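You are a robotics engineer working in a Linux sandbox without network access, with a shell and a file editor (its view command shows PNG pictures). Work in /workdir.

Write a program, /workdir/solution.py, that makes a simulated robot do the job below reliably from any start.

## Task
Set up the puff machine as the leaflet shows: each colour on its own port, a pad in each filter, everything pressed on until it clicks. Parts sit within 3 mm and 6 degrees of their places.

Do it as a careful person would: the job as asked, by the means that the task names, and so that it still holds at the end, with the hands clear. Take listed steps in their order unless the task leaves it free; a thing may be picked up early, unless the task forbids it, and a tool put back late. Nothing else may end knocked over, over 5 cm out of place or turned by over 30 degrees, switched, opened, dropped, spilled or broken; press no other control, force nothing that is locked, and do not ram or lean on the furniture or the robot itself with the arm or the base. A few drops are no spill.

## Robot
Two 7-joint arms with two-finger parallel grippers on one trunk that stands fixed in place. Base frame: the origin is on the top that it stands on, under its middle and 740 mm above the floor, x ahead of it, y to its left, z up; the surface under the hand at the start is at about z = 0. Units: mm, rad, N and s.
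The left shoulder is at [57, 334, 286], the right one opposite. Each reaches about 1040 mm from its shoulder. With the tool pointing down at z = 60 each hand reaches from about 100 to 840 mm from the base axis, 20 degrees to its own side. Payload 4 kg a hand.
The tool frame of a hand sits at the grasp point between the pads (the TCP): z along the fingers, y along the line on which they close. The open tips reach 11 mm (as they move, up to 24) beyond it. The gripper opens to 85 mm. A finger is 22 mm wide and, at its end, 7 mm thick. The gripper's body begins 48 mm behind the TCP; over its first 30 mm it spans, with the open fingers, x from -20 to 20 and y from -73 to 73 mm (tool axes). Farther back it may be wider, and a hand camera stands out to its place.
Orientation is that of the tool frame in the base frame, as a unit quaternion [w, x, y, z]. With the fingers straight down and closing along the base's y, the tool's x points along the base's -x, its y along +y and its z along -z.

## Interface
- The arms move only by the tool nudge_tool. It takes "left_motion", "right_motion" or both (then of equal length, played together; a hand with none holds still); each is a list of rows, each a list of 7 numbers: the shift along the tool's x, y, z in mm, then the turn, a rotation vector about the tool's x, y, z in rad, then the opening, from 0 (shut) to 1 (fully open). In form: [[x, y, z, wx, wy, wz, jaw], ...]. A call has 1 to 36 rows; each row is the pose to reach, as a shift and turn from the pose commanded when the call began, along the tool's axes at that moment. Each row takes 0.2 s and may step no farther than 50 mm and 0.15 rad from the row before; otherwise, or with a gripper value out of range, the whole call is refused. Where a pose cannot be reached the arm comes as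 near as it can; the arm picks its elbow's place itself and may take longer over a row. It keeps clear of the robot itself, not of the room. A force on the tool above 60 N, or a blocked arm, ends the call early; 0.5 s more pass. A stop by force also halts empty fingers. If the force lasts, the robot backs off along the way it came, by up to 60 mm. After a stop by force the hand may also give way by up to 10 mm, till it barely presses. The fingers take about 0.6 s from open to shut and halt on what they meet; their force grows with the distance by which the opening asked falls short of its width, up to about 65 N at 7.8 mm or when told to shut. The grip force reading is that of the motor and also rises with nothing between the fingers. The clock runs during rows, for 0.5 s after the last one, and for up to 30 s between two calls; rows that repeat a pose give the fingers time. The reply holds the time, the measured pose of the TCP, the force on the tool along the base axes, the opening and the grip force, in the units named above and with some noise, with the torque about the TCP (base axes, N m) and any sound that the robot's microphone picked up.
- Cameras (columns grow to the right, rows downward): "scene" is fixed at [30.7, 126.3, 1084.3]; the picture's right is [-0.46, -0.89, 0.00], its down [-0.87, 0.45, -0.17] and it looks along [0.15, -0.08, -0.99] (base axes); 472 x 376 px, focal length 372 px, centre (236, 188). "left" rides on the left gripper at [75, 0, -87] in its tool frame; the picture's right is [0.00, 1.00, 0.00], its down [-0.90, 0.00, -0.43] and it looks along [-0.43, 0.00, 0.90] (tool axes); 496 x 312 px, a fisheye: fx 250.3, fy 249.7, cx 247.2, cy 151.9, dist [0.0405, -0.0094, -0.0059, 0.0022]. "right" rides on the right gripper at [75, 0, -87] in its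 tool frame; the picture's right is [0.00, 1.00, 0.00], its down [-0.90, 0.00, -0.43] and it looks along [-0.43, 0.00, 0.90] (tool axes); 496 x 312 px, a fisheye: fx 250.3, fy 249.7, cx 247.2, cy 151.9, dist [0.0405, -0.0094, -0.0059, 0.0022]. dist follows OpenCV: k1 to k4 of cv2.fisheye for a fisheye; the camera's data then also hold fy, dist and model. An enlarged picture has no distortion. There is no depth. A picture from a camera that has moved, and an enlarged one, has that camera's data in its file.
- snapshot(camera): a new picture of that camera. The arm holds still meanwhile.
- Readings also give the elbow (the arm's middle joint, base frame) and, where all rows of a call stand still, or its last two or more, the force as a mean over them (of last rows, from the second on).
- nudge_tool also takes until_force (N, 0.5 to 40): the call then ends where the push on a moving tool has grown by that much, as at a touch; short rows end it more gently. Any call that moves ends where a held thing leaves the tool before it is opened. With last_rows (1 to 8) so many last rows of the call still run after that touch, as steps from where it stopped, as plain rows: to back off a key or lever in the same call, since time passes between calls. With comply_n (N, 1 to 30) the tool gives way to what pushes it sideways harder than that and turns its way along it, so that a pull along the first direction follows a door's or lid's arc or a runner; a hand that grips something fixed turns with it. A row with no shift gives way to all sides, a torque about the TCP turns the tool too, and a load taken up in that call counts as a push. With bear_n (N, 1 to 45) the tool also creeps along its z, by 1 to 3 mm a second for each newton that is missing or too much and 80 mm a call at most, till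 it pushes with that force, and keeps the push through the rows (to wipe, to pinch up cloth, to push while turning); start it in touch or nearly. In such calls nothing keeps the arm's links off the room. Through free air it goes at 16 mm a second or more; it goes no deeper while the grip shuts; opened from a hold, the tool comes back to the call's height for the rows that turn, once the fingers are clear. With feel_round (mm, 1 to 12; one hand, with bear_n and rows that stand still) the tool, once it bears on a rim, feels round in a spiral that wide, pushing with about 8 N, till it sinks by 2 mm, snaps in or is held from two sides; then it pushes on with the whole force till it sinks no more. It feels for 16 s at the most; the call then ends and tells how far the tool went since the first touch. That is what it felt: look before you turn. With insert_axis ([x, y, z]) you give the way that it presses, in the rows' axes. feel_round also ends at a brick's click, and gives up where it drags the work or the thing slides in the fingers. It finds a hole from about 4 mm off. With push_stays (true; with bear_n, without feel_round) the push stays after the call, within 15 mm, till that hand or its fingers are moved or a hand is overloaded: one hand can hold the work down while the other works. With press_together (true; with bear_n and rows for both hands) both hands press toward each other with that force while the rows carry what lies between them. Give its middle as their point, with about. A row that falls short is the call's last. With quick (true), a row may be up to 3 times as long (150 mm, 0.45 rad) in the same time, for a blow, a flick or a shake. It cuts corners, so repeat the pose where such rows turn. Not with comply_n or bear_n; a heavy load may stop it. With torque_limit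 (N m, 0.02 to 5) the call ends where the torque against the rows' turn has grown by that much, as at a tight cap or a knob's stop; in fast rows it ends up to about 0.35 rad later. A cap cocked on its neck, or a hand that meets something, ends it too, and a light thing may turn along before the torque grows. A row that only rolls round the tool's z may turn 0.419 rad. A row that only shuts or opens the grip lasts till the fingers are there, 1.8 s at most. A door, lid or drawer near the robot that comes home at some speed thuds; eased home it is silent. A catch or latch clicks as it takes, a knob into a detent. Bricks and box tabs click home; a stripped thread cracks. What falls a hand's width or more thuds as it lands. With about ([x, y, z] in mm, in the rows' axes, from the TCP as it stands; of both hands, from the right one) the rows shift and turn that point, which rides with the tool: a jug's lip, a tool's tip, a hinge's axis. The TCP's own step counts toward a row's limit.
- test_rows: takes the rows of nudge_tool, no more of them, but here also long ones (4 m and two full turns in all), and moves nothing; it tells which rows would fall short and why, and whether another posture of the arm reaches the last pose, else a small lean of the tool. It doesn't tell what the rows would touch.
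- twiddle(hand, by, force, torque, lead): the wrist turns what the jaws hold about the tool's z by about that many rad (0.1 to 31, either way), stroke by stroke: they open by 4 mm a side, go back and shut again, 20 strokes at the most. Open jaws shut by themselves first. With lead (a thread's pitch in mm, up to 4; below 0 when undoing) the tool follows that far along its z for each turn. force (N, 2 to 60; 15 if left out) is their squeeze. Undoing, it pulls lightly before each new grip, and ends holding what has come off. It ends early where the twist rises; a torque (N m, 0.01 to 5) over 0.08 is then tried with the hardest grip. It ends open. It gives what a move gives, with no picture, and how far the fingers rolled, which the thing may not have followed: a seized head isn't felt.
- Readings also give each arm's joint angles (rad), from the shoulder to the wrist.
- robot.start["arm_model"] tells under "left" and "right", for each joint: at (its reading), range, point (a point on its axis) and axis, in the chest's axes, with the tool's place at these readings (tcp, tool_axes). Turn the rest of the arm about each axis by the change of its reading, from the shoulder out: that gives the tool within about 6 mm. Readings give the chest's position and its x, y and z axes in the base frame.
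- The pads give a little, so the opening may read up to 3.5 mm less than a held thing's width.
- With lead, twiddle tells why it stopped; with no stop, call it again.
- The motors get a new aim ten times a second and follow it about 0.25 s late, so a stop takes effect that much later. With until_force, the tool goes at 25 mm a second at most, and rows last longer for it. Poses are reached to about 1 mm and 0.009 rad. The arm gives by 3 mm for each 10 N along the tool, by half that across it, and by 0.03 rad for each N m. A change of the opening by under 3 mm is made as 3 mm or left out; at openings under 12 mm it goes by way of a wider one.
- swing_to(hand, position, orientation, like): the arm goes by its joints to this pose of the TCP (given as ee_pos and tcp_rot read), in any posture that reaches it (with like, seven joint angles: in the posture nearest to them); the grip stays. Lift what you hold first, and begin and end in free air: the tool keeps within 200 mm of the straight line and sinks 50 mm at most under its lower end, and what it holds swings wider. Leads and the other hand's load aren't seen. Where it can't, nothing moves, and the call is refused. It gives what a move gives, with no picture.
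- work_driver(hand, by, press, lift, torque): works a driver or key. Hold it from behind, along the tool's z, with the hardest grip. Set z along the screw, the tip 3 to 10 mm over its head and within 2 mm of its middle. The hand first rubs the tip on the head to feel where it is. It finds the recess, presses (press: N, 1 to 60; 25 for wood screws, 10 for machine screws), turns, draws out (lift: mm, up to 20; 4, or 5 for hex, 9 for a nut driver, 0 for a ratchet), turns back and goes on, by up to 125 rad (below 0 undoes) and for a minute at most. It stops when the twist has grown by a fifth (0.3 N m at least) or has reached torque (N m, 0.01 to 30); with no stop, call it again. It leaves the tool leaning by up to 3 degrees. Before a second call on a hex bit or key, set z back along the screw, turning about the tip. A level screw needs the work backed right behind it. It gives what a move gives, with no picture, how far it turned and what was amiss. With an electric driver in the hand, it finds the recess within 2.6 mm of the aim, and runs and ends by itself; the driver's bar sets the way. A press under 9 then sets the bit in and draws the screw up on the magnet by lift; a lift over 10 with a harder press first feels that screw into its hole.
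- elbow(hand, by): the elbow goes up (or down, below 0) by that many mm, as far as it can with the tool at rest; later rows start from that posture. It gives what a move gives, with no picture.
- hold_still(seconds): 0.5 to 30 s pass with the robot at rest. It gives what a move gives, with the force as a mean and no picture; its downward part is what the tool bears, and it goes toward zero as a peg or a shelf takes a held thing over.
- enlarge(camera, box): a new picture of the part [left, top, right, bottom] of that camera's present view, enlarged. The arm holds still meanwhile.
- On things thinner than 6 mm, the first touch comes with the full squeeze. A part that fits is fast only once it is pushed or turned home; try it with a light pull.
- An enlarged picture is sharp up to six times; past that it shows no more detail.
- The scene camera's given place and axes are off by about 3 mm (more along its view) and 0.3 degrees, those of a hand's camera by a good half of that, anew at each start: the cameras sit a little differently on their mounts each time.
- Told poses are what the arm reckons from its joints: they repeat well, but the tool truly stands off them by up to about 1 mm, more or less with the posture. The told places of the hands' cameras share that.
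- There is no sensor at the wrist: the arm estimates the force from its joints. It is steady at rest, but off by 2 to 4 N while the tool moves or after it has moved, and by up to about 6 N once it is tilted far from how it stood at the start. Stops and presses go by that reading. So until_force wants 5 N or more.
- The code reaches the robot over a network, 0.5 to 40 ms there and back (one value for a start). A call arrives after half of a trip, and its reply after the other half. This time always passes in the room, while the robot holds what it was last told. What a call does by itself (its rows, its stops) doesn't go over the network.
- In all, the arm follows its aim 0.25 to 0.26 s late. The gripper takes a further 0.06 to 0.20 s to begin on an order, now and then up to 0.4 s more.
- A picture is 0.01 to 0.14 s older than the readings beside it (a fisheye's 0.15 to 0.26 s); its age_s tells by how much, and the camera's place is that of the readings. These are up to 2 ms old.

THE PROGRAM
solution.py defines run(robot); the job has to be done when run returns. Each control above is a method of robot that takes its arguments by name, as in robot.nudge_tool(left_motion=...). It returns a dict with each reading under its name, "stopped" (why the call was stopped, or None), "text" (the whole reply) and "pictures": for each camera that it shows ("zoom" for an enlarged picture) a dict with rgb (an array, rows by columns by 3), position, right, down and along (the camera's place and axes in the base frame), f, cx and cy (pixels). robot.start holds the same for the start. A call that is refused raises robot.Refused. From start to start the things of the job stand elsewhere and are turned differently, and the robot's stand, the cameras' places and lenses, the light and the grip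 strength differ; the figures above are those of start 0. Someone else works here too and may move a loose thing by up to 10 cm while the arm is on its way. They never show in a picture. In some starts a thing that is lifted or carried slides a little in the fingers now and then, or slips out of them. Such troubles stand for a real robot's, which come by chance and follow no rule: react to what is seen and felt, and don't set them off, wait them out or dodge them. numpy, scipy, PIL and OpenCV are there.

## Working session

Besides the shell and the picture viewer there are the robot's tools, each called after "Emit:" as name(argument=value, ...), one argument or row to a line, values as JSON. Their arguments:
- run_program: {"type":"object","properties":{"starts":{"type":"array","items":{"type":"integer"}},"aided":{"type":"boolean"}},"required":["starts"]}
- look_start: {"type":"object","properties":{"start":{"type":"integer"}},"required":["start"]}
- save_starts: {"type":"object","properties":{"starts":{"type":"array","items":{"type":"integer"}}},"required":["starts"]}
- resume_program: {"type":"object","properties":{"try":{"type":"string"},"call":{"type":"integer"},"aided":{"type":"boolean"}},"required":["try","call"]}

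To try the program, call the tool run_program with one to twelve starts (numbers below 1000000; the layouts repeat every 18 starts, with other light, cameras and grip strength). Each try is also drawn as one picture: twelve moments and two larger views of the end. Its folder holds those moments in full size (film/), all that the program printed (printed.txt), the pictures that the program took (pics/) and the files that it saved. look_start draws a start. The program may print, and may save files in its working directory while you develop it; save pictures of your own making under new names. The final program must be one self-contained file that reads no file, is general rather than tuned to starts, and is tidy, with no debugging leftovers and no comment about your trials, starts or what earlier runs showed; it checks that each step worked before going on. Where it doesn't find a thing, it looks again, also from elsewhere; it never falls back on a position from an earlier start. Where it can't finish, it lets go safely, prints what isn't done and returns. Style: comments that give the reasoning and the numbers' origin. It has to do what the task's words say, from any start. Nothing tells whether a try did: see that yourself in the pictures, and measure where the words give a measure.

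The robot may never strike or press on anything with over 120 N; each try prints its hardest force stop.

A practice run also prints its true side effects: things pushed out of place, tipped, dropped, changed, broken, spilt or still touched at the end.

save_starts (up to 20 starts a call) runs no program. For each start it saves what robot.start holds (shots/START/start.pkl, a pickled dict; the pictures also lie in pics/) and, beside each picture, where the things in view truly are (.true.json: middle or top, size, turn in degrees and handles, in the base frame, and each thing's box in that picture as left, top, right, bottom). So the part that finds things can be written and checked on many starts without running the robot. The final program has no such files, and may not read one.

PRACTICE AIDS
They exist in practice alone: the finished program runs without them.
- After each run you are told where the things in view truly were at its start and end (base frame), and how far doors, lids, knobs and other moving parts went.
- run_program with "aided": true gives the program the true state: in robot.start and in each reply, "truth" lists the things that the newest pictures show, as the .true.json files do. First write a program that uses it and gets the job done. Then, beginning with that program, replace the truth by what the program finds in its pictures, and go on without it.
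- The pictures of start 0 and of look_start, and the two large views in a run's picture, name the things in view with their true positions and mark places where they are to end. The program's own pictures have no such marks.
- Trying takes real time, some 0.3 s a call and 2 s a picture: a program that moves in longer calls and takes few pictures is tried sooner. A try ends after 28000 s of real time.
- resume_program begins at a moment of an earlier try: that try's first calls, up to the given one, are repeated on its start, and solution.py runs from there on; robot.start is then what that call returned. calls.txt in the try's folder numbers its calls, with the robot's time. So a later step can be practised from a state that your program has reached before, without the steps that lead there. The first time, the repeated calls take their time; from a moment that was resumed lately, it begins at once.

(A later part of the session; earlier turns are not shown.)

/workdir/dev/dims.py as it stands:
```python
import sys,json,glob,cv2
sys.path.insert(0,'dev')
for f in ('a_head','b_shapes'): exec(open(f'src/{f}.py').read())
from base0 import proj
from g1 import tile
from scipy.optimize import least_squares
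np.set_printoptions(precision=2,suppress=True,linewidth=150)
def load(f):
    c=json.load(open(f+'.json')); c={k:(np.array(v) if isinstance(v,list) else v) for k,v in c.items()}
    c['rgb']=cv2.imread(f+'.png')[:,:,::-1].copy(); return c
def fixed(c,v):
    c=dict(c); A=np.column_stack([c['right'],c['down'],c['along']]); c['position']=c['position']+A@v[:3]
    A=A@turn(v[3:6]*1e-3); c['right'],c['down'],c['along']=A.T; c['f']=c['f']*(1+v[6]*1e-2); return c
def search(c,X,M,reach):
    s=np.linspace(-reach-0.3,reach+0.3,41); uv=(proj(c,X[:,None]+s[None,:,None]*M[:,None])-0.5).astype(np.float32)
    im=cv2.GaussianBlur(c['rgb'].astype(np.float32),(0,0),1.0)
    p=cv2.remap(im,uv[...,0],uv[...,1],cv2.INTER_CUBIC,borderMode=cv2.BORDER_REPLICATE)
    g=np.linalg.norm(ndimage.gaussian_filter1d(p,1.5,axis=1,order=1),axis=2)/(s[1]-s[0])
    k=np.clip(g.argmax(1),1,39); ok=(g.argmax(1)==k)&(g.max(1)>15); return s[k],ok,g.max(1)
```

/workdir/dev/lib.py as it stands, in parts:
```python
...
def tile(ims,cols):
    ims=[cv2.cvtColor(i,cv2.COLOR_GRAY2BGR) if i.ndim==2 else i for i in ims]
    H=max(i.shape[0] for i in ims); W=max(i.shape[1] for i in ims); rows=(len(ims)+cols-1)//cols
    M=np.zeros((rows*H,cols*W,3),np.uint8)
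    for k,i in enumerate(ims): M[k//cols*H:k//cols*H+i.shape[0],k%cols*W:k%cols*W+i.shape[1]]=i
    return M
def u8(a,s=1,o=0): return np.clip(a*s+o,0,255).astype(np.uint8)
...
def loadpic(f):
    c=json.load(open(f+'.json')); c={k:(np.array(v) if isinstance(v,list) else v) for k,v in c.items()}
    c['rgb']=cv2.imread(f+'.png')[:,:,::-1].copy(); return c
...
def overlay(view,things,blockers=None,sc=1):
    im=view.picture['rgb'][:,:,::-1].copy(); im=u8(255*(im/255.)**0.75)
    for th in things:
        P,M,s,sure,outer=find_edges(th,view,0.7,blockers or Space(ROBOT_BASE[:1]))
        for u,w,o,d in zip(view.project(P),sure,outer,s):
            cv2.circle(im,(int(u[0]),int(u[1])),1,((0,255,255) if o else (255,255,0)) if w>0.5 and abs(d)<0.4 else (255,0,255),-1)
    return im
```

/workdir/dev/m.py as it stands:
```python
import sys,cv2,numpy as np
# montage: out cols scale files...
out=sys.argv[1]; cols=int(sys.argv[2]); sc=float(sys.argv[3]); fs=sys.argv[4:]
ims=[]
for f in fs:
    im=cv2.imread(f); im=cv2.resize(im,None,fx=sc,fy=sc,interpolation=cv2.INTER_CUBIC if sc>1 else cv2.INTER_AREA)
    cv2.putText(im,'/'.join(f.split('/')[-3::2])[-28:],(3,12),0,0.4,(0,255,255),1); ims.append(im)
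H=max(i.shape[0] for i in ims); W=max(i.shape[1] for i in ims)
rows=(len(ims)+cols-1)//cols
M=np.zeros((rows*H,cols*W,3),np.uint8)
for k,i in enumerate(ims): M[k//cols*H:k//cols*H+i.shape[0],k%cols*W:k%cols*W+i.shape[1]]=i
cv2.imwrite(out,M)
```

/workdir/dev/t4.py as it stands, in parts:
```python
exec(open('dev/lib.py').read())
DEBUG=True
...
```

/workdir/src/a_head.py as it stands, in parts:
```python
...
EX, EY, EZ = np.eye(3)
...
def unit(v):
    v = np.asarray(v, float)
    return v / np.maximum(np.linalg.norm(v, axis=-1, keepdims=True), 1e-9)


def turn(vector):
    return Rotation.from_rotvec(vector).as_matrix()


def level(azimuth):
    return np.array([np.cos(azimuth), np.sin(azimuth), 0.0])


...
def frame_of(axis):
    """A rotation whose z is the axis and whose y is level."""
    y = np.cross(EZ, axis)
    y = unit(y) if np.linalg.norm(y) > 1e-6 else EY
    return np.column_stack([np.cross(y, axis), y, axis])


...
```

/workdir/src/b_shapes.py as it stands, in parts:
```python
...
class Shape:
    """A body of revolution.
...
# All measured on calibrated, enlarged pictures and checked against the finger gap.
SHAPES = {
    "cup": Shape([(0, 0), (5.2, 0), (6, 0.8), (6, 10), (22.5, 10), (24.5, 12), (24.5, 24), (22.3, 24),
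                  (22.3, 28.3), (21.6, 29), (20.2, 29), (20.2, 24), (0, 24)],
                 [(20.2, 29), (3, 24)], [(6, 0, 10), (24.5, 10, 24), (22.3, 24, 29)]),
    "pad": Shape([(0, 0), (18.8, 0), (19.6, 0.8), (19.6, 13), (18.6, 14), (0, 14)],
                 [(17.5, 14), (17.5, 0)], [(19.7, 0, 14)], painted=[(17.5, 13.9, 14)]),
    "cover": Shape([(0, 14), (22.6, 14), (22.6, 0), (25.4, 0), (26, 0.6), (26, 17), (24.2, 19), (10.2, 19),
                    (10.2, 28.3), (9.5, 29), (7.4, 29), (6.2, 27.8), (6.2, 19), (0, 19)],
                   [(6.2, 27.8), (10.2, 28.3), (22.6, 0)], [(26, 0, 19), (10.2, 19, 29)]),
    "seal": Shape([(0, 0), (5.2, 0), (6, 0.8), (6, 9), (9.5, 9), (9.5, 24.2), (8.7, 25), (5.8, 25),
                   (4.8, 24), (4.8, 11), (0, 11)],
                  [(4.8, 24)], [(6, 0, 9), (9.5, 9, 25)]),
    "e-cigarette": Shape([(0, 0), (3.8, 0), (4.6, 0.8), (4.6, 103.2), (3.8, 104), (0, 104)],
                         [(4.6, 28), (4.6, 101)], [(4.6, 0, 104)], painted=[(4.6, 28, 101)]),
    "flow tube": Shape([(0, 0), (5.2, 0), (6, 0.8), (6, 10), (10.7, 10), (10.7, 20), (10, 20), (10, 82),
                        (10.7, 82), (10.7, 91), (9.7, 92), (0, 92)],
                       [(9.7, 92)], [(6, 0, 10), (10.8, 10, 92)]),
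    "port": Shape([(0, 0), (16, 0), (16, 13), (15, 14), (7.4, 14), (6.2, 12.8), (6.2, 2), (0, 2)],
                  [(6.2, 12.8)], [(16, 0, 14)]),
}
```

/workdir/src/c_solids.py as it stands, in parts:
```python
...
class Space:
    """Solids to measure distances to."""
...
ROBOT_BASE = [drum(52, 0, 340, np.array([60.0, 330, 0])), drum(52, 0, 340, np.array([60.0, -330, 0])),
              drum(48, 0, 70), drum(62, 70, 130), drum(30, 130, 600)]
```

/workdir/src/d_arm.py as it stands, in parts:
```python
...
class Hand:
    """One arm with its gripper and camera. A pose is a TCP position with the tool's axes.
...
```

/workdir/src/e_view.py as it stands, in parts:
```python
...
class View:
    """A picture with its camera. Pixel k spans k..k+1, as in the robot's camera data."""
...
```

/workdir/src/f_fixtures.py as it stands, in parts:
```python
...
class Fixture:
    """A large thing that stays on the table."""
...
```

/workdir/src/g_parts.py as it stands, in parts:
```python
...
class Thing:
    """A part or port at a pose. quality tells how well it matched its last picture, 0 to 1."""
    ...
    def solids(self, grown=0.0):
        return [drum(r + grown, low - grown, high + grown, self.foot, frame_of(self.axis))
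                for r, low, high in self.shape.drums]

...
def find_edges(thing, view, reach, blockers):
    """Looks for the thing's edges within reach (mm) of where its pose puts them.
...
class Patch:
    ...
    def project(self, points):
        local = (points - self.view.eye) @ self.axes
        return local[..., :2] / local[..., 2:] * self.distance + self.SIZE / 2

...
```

View /workdir/dev/a.png

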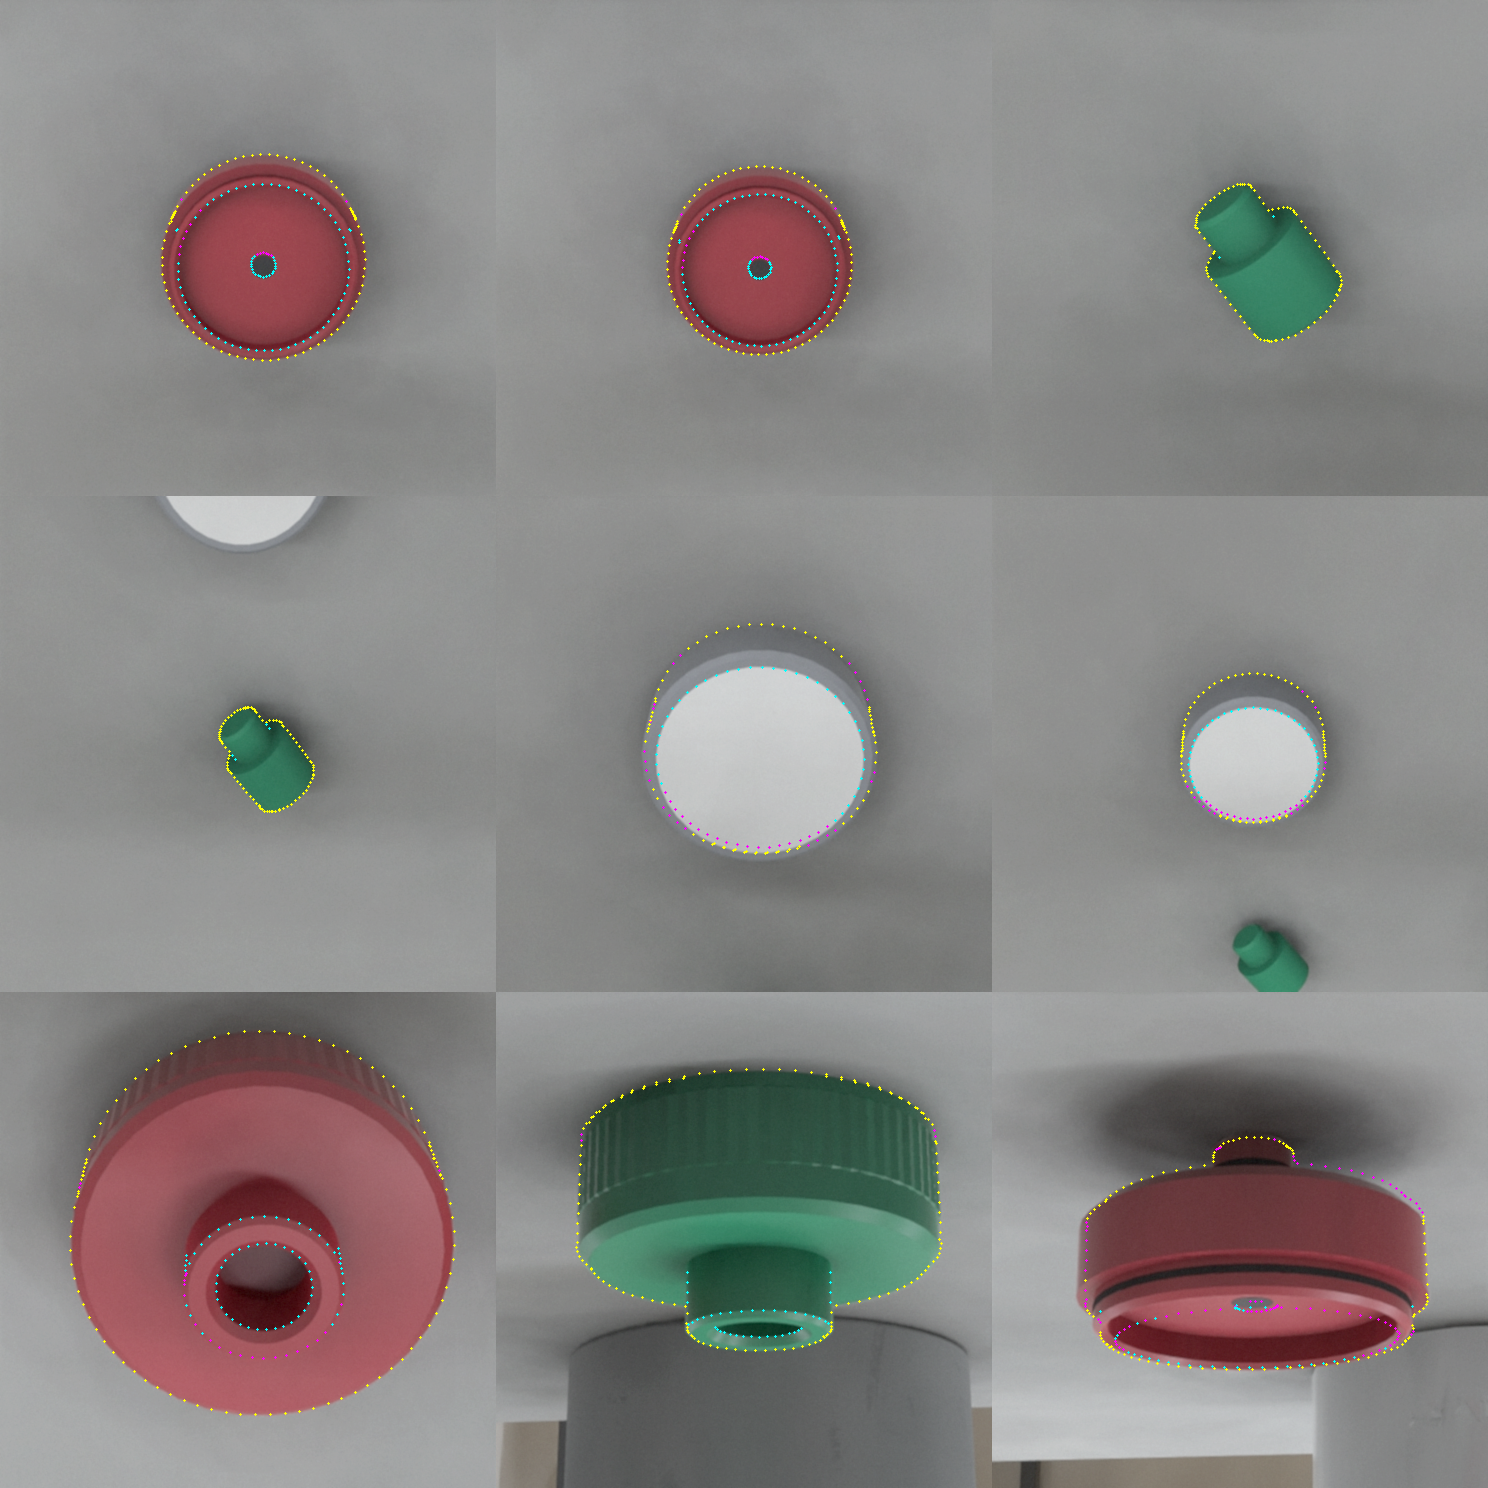

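```bash
cd /workdir && python dev/d1.py 2>&1 | head -2; cat > dev/t5.py <<'E'
exec(open('dev/lib.py').read())
h=Hand(None,{},'right'); h.camera_error=np.r_[-2.8,0,0,0,0,0]
def rect(v,O,U,V,ur,vr,sc,step):
    us=np.arange(ur[0],ur[1],1/sc); vs=np.arange(vr[1],vr[0],-1/sc)
    px=(v.project(O+us[None,:,None]*U+vs[:,None,None]*V)-0.5).astype(np.float32)
    im=cv2.remap(v.picture['rgb'][...,::-1].copy(),px,None,cv2.INTER_CUBIC); im=u8(255*(im/255.)**0.6); ov=im.copy()
    for u in range(int(np.ceil(ur[0]/step))*step,ur[1],step):
        x=int((u-ur[0])*sc); cv2.line(ov,(x,0),(x,im.shape[0]),(255,255,0),1); [cv2.putText(a,str(u),(x,10),0,0.35,(0,255,255),1) for a in (im,ov)]
    for w in range(int(np.ceil(vr[0]/step))*step,vr[1],step):
        y=int((vr[1]-w)*sc); cv2.line(ov,(0,y),(im.shape[1],y),(255,255,0),1); [cv2.putText(a,str(w),(0,y),0,0.35,(0,255,255),1) for a in (im,ov)]
    return cv2.addWeighted(im,0.8,ov,0.2,0)
ims=[]
for f,P in (('048',(214,-291,0)),('042',(146,-19,0))):
    v=View(loadpic(f'runs/005_start0/pics/{f}_zoom'),h,[]); P=np.array(P,float); d=unit((P-v.eye)*(1,1,0))
    ims.append(rect(v,P,np.cross(d,EZ),EZ,(-30,30),(-12,40),15,2))
cv2.imwrite('dev/a.png',tile(ims,2))
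E
python dev/t5.py
```

```text
[315.13  15.7  315.16  92.62 315.09 179.91  41.84  -0.    -2.79  -0.48   0.4    0.71  -0.64   0.77  -0.  ] 0.3109172252042893 [76.92 87.29]
[315.13  15.82 315.18  92.61 315.14 179.83  41.79  -0.02  -2.71  -0.38   2.4    1.34  -0.95   0.97  -0.67] 0.30914142709875175 [76.79 87.22]
```

View /workdir/dev/a.png

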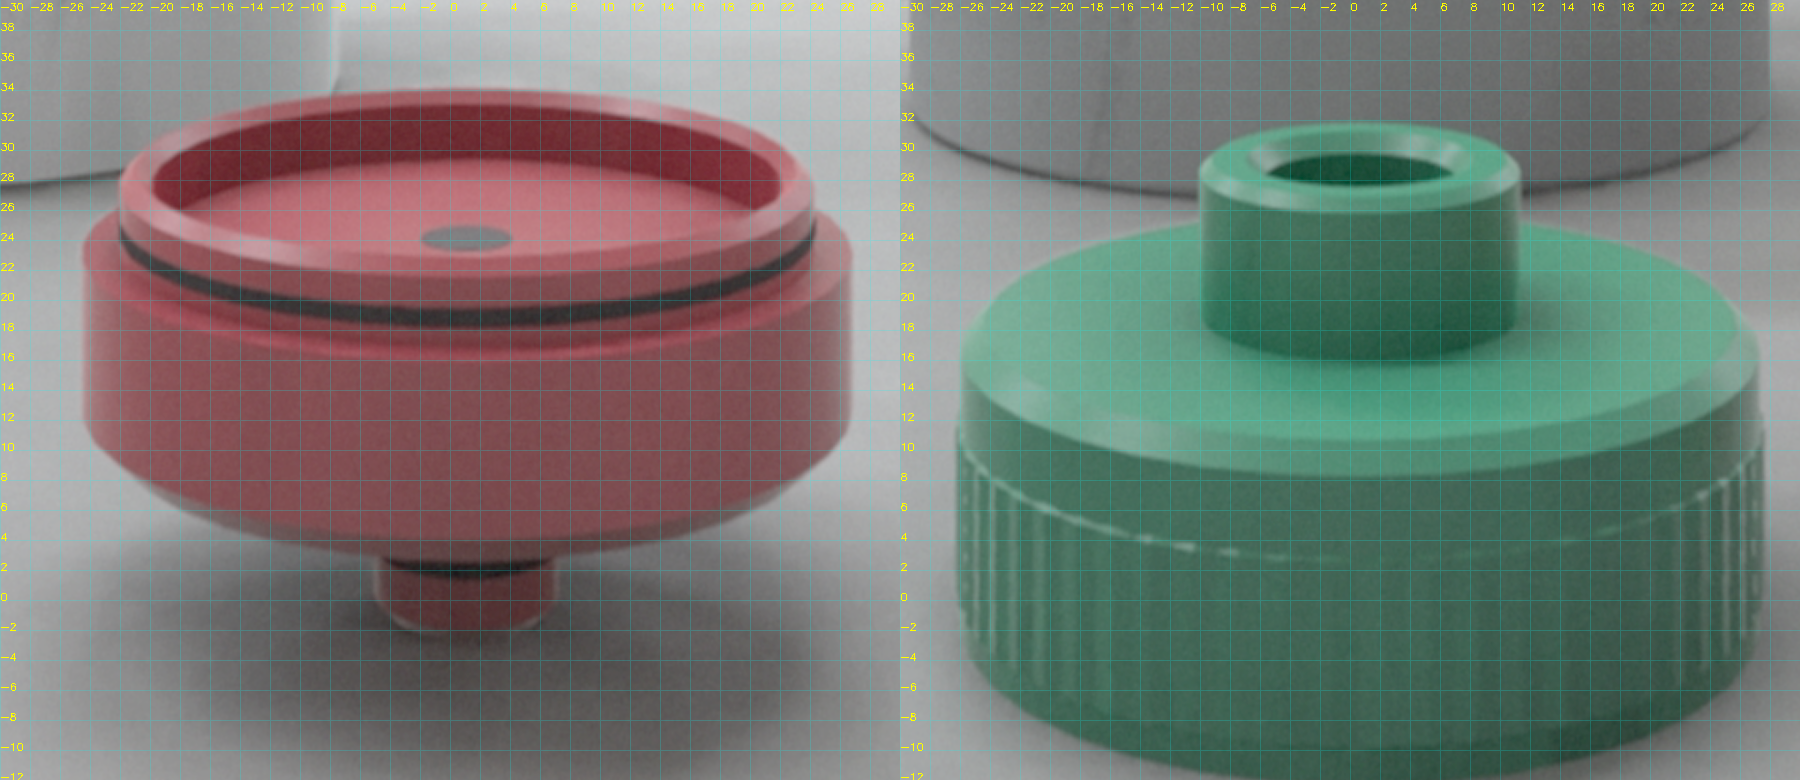

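```bash
cd /workdir && python - <<'E'
s=open('src/b_shapes.py').read()
i=s.index('SHAPES = {')
s=s[:i]+'''SHAPES = {
    "cup": Shape([(0, 0), (5.4, 0), (6, 0.6), (6, 10), (23.5, 10), (25.5, 12), (25.5, 23), (23, 23),
                  (23, 28), (22, 29), (21, 29), (21, 24), (0, 24)],
                 [(21, 29), (3, 24), (23, 24.4), (23, 25.6), (5.4, 0)], [(6, 0, 10), (25.5, 10, 23), (23, 23, 29)]),
    "pad": Shape([(0, 0), (19.2, 0), (20, 0.8), (20, 13), (19, 14), (0, 14)],
                 [(17.5, 14), (17.5, 0)], [(20, 0, 14)], painted=[(17.5, 13.9, 14)]),
    "cover": Shape([(0, 14), (23.3, 14), (23.3, 0), (26.5, 0), (26.5, 2), (26.8, 2), (26.8, 12), (26.5, 12), (26.5, 17), (24.5, 19), (10.5, 19),
                    (10.5, 28.3), (9.8, 29), (7.4, 29), (6.2, 27.8), (6.2, 19), (0, 19)],
                   [(6.2, 27.8), (10.5, 28.3), (23.3, 0)], [(26.8, 0, 19), (10.5, 19, 29)]),
    "seal": Shape([(0, 0), (5.2, 0), (6, 0.8), (6, 9), (9.5, 9), (9.5, 24.2), (8.7, 25), (5.8, 25),
                   (4.8, 24), (4.8, 11), (0, 11)],
                  [(4.8, 24)], [(6, 0, 9), (9.5, 9, 25)]),
    "e-cigarette": Shape([(0, 0), (3.8, 0), (4.6, 0.8), (4.6, 103.2), (3.8, 104), (0, 104)],
                         [(4.6, 28), (4.6, 101)], [(4.6, 0, 104)], painted=[(4.6, 28, 101)]),
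    "flow tube": Shape([(0, 0), (5.2, 0), (6, 0.8), (6, 10), (10.7, 10), (10.7, 20), (10, 20), (10, 82),
                        (10.7, 82), (10.7, 91), (9.7, 92), (0, 92)],
                       [(9.7, 92)], [(6, 0, 10), (10.8, 10, 92)]),
    "port": Shape([(0, 0), (16, 0), (16, 13), (15, 14), (7.4, 14), (6.2, 12.8), (6.2, 2), (0, 2)],
                  [(6.2, 12.8)], [(16, 0, 14)]),
}
'''
open('src/b_shapes.py','w').write(s)
E
python dev/m.py dev/a.png 6 0.62 runs/005_start0/pics/05[4]_zoom.png runs/005_start0/pics/060_zoom.png $(ls runs/008_start0/pics/*zoom.png runs/009_start0/pics/*zoom.png | awk -F/ '$4>"079"' | head -28)
```

```text
(no output)
```

View /workdir/dev/a.png

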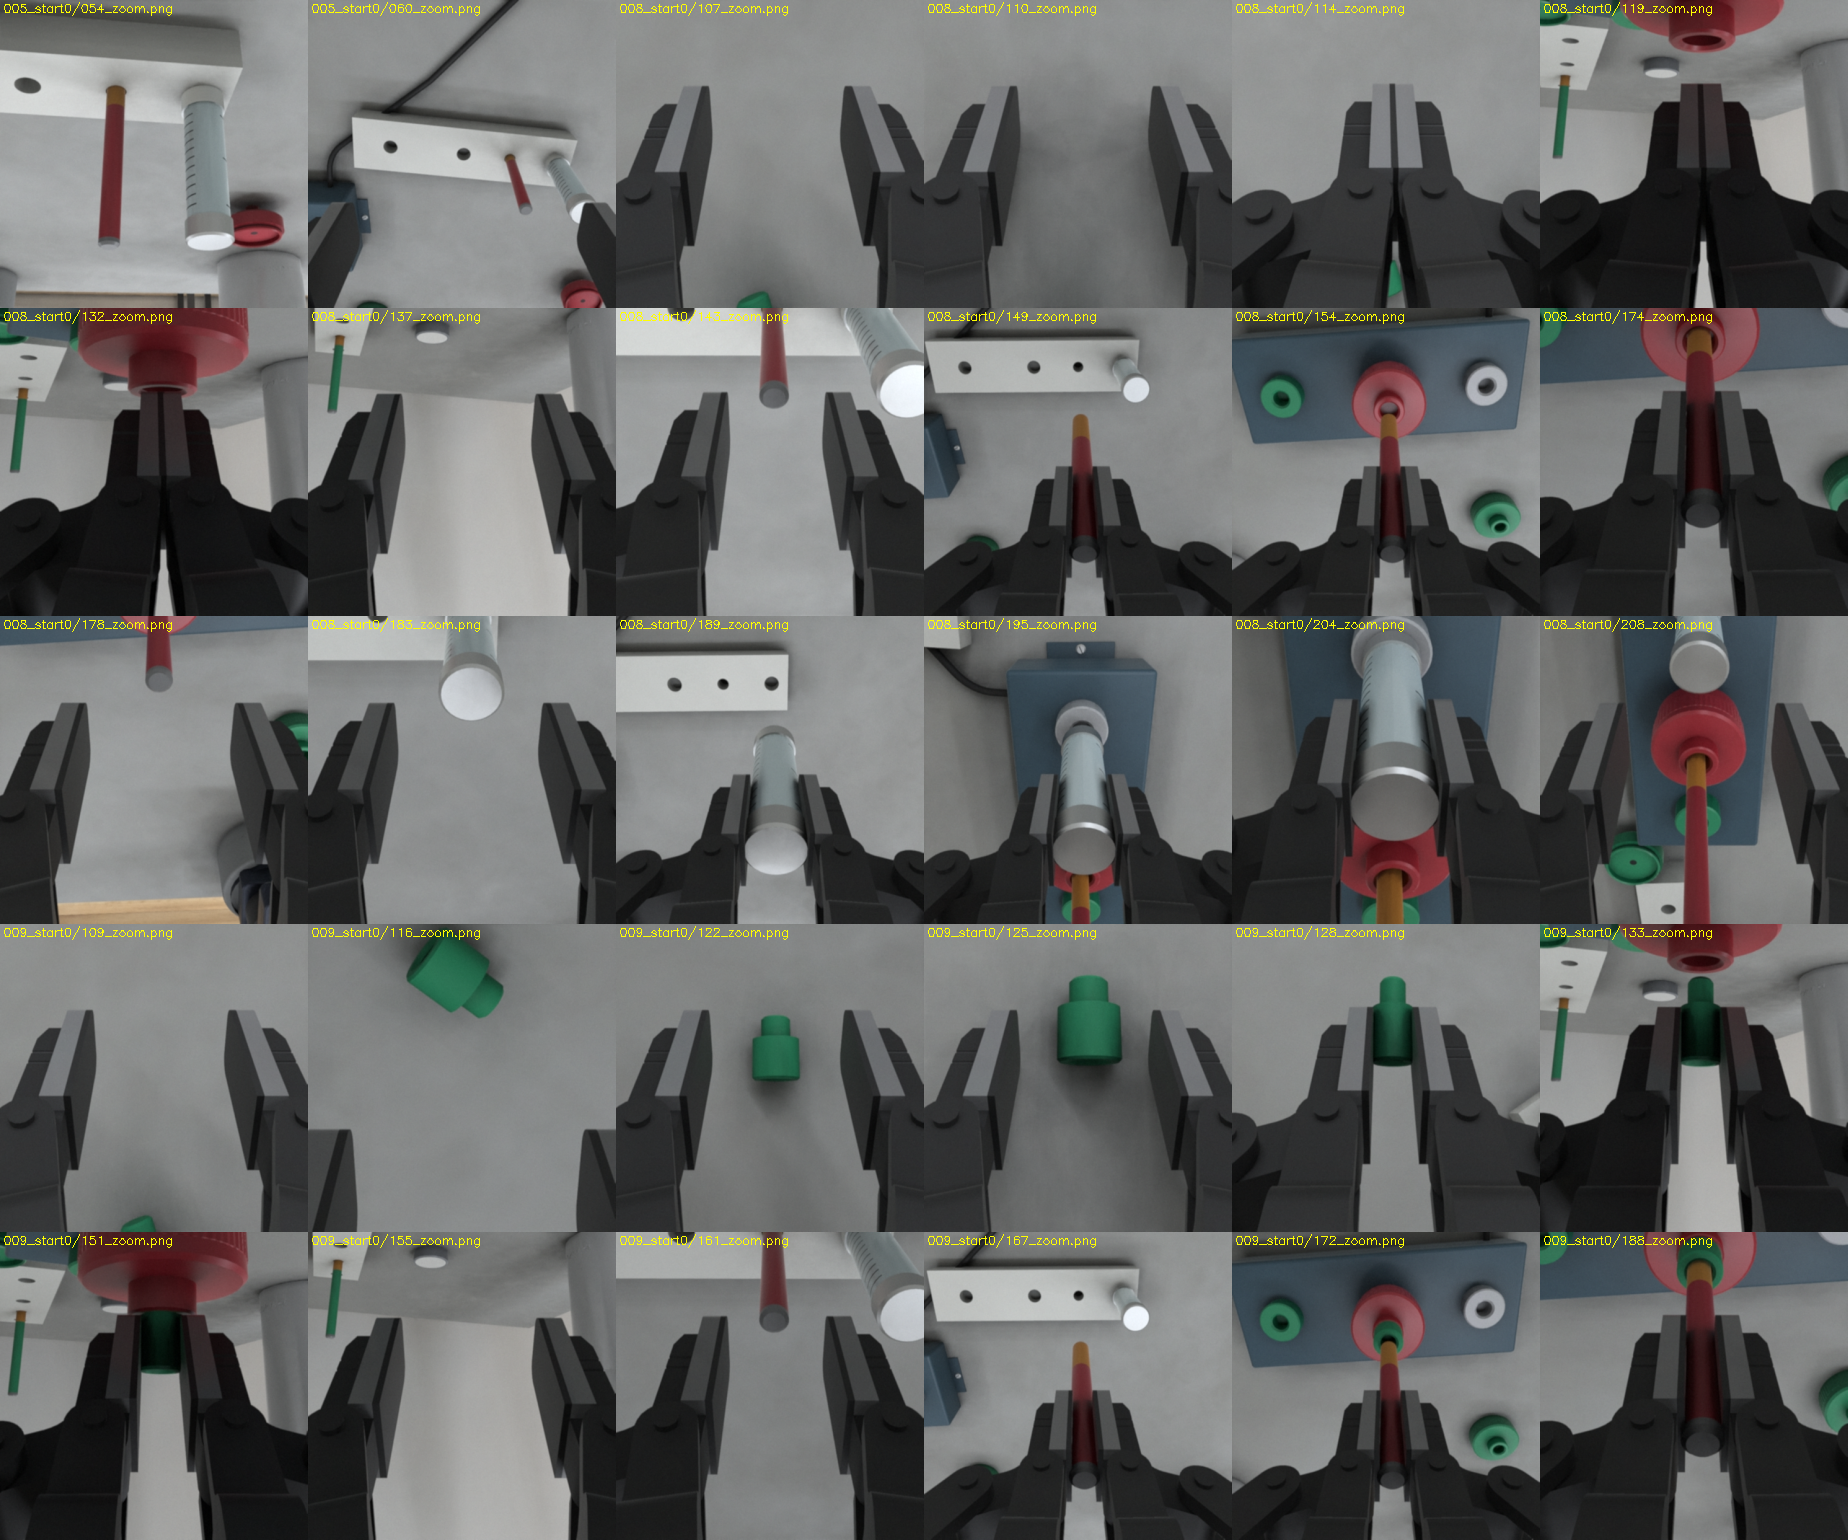

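```bash
cd /workdir && cat > dev/dimfit.py <<'E'
import re
def dimfit(kind,groups,free_h_fixed=(),rounds=7,quiet=False):
    """groups: [(thing,[ (view,blockers) ],grounded)]"""
    sh=SHAPES[kind]; outline=[tuple(p) for p in sh.outline]; marks=sorted({(r,h) for r,h,_,m in sh.rings if m})
    rs=sorted({r for r,h in outline+marks if r>0}); hs=sorted({h for r,h in outline+marks}); 
    cur_r=dict(zip(rs,rs)); cur_r[0]=0; cur_h=dict(zip(hs,hs)); nd=len(rs)+len(hs)
    for it,reach in enumerate([2,1.5,1,0.8,0.7,0.6,0.6][:rounds]):
        sh2=Shape([(cur_r[r],cur_h[h]) for r,h in outline],[(cur_r[r],cur_h[h]) for r,h in marks],sh.drums,sh.painted); SHAPES[kind]=sh2
        nv=sum(len(g[1]) for g in groups); N=nd+5*len(groups)+3*nv; A=[];b=[];W=[]; vi=0; PA=[];Pb=[]
        def prior(i,val,s): r=np.zeros(N); r[i]=1/s; PA.append(r); Pb.append(val/s)
        for gi,(th,vs,floor) in enumerate(groups):
            th.shape=sh2; piv=frame_of(th.axis)[:,:2]
            for k in range(5): prior(nd+5*gi+k,0,5 if k<3 else (0.2 if floor is None or 0.1<th.tilt<1.45 else 1e-4 if th.tilt<0.1 or k==4 else 0.2))
            if floor is not None: prior(nd+5*gi+2,floor-th.bottom,0.05)
            for v,bl in vs:
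                if not hasattr(v,'off'): v.off=np.zeros(3)
                P,M,s,sure,outer=find_edges(th.put(th.foot+v.off,th.axis),v,reach,bl); L=P-v.off-th.foot; H=L@th.axis; rad=L-H[:,None]*th.axis; R=np.linalg.norm(rad,axis=1); rad=unit(rad)
                J=np.zeros((len(P),N)); J[:,nd+5*gi:nd+5*gi+3]=M; J[:,nd+5*gi+3:nd+5*gi+5]=np.cross(P-th.middle,M)@piv; o=nd+5*len(groups)+3*vi; J[:,o:o+3]=M
                for k in range(3): prior(o+k,-v.off[k],0.5)
                vi+=1
                ir=np.abs(R[:,None]-np.array([cur_r[r] for r in rs])).argmin(1); dh=np.abs(H[:,None]-np.array([cur_h[h] for h in hs])); ih=dh.argmin(1)
                J[np.arange(len(P)),ir]=(rad*M).sum(1); J[np.arange(len(P)),len(rs)+ih]=(M@th.axis)*(dh.min(1)<0.01)
                A.append(J); b.append(s); W.append(sure)
        for i,r in enumerate(rs): prior(i,r-cur_r[r],0.3)
        for i,h in enumerate(hs): prior(len(rs)+i,h-cur_h[h],0.001 if h in (0,hs[-1]) else 0.4)
        A=np.vstack(A); b=np.concatenate(b); W=np.concatenate(W); PA=np.array(PA); Pb=np.array(Pb); x=np.zeros(N)
        for sp in (0.8,0.4,0.3,0.25):
            w=W/(1+((b-A@x)/(sp*reach))**2)**2/(3*0.04); x=np.linalg.solve(A.T@(w[:,None]*A)+PA.T@PA,A.T@(w*b)+PA.T@Pb)
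        for i,r in enumerate(rs): cur_r[r]+=x[i]
        for i,h in enumerate(hs): cur_h[h]+=x[len(rs)+i]
        vi=0
        for gi,(th,vs,floor) in enumerate(groups):
            c=x[nd+5*gi:nd+5*gi+5]; m=th.middle+c[:3]; th.axis=turn(frame_of(th.axis)[:,:2]@c[3:])@th.axis; th.foot=m-th.axis*th.shape.length/2
            for v,bl in vs: o=nd+5*len(groups)+3*vi; v.off=v.off+x[o:o+3]; vi+=1
    info=np.abs(A[:,:nd]).T@W
    print(kind,'med res',np.median(np.abs(b-A@x)[W>0.5]).round(3),'r',{float(r):(round(cur_r[r],2),int(info[i])) for i,r in enumerate(rs)},'h',{float(h):(round(cur_h[h],2),int(info[len(rs)+i])) for i,h in enumerate(hs)})
    if not quiet:
      for th,vs,fl in groups: print('   ',th.foot,round(np.degrees(th.tilt),1),[v.off for v,_ in vs])
E
cat > dev/t6.py <<'E'
exec(open('dev/lib.py').read()); exec(open('dev/dimfit.py').read())
h=Hand(None,{},'right'); h.camera_error=np.r_[-2.79,-0.48,0.4,0.00071,-0.00064,0.00077]
none=Space(ROBOT_BASE[:1]); blk=Space(Fixture('block',[410,-134,np.radians(-94)]).solids())
def V(f,bl=none):
    p=loadpic('runs/'+f.replace('/','_start0/pics/')+'_zoom'); return View(p,h,[]),bl
a=level(np.radians(35))
G={'cup':[(Thing('cup','red',[214.3,-290.7,0]),[V('003/009'),V('003/014'),V('005/048')],0)],
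'cover':[(Thing('cover','red',[155,64.5,0]),[V('005/036')],0),(Thing('cover','green',[146,-19,0]),[V('005/042')],0),(Thing('cover','red',[315.1,92.6,68]),[V('008/154')],None)],
'seal':[(Thing('seal','green',np.r_[419.4,-343.7,9.5]-12.5*a,a),[V('003/020'),V('003/026')],0)],
'pad':[(Thing('pad','white',[345,-349,0]),[V('003/031'),V('003/037')],0)],
'e-cigarette':[(Thing('e-cigarette','red',[407,-179,4]),[V('005/054',blk),V('005/060',blk)],4)],
'flow tube':[(Thing('flow tube','white',[404,-223.5,12]),[V('005/054',blk),V('008/149',blk),V('009/167',blk)],12)]}
ims=[]
for k,g in G.items():
    dimfit(k,g)
    for th,vs,fl in g:
        for v,bl in vs[:3 if k=='cup' else 2 if k!='cover' else 1]: ims.append(overlay(v,[th.put(th.foot+v.off,th.axis)],bl))
cv2.imwrite('dev/a.png',tile(ims,4))
E
python dev/t6.py | sed 's/np.float64//g'
```

```text
cup med res 0.071 r {3.0: ((3.0), 62), 5.4: ((5.45), 8), 6.0: ((5.91), 14), 21.0: ((21.78), 123), 22.0: ((21.8), 10), 23.0: ((22.85), 229), 23.5: ((23.17), 8), 25.5: ((25.27), 212)} h {0.0: ((-0.0), 11), 0.6: ((0.26), 12), 10.0: ((10.99), 14), 12.0: ((12.38), 16), 23.0: ((22.98), 27), 24.0: ((23.83), 32), 24.4: ((25.07), 35), 25.6: ((26.2), 36), 28.0: ((28.38), 24), 29.0: ((29.0), 102)}
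    [ 213.93 -290.21   -0.  ] 0.0 [array([-0.08, -0.21,  0.01]), array([ 0.07, -0.22, -0.03]), array([ 0.01,  0.43, -0.41])]
cover med res 0.059 r {6.2: ((6.3), 55), 7.4: ((7.4), 0), 9.8: ((9.97), 7), 10.5: ((10.71), 110), 23.3: ((23.3), 0), 24.5: ((24.61), 11), 26.5: ((26.52), 234), 26.8: ((26.62), 99)} h {0.0: ((-0.0), 33), 2.0: ((2.05), 5), 12.0: ((12.01), 2), 14.0: ((14.0), 0), 17.0: ((16.97), 34), 19.0: ((18.92), 20), 27.8: ((27.83), 28), 28.3: ((28.36), 36), 29.0: ((29.0), 17)}
    [155.12  65.07   0.  ] 0.0 [array([-0. ,  0. ,  0.3])]
    [146.69 -18.34  -0.  ] 0.0 [array([ 0.  ,  0.  , -0.14])]
    [314.69  93.04  68.25] 0.0 [array([-0.,  0., -0.])]
seal med res 0.053 r {4.8: ((4.8), 0), 5.2: ((5.34), 15), 5.8: ((5.8), 0), 6.0: ((6.05), 35), 8.7: ((8.85), 16), 9.5: ((9.56), 92)} h {0.0: ((-0.0), 23), 0.8: ((0.75), 10), 9.0: ((8.94), 15), 11.0: ((11.0), 0), 24.0: ((24.0), 0), 24.2: ((24.42), 27), 25.0: ((25.0), 22)}
    [ 408.87 -350.89    9.56] 90.0 [array([ 0.64, -0.03,  0.71]), array([-0.64,  0.03, -0.59])]
pad med res 0.051 r {17.5: ((17.73), 110), 19.0: ((19.26), 19), 19.2: ((19.2), 0), 20.0: ((20.21), 142)} h {0.0: ((0.0), 0), 0.8: ((0.56), 12), 13.0: ((12.65), 19), 14.0: ((14.0), 49)}
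    [ 343.98 -348.85    0.  ] 0.0 [array([ 0.1 , -0.42,  0.81]), array([-0.1 ,  0.42, -0.36])]
e-cigarette med res 0.058 r {3.8: ((3.74), 12), 4.6: ((4.26), 233)} h {0.0: ((0.0), 0), 0.8: ((0.8), 0), 28.0: ((28.48), 11), 101.0: ((100.56), 15), 103.2: ((103.27), 8), 104.0: ((104.0), 10)}
    [ 406.69 -177.01    4.  ] 0.0 [array([-0.32,  0.22,  0.28]), array([ 0.32, -0.22, -0.21])]
flow tube med res 0.108 r {5.2: ((5.2), 0), 6.0: ((6.0), 0), 9.7: ((10.13), 102), 10.0: ((10.23), 141), 10.7: ((10.92), 128)} h {0.0: ((0.0), 0), 0.8: ((0.8), 0), 10.0: ((10.0), 0), 20.0: ((19.97), 2), 82.0: ((81.89), 3), 91.0: ((90.48), 13), 92.0: ((92.0), 49)}
    [ 405.08 -223.06   12.01] 0.0 [array([-0.31,  0.5 ,  0.62]), array([ 0.62, -0.41, -0.04]), array([-0.3 , -0.08,  0.16])]
```

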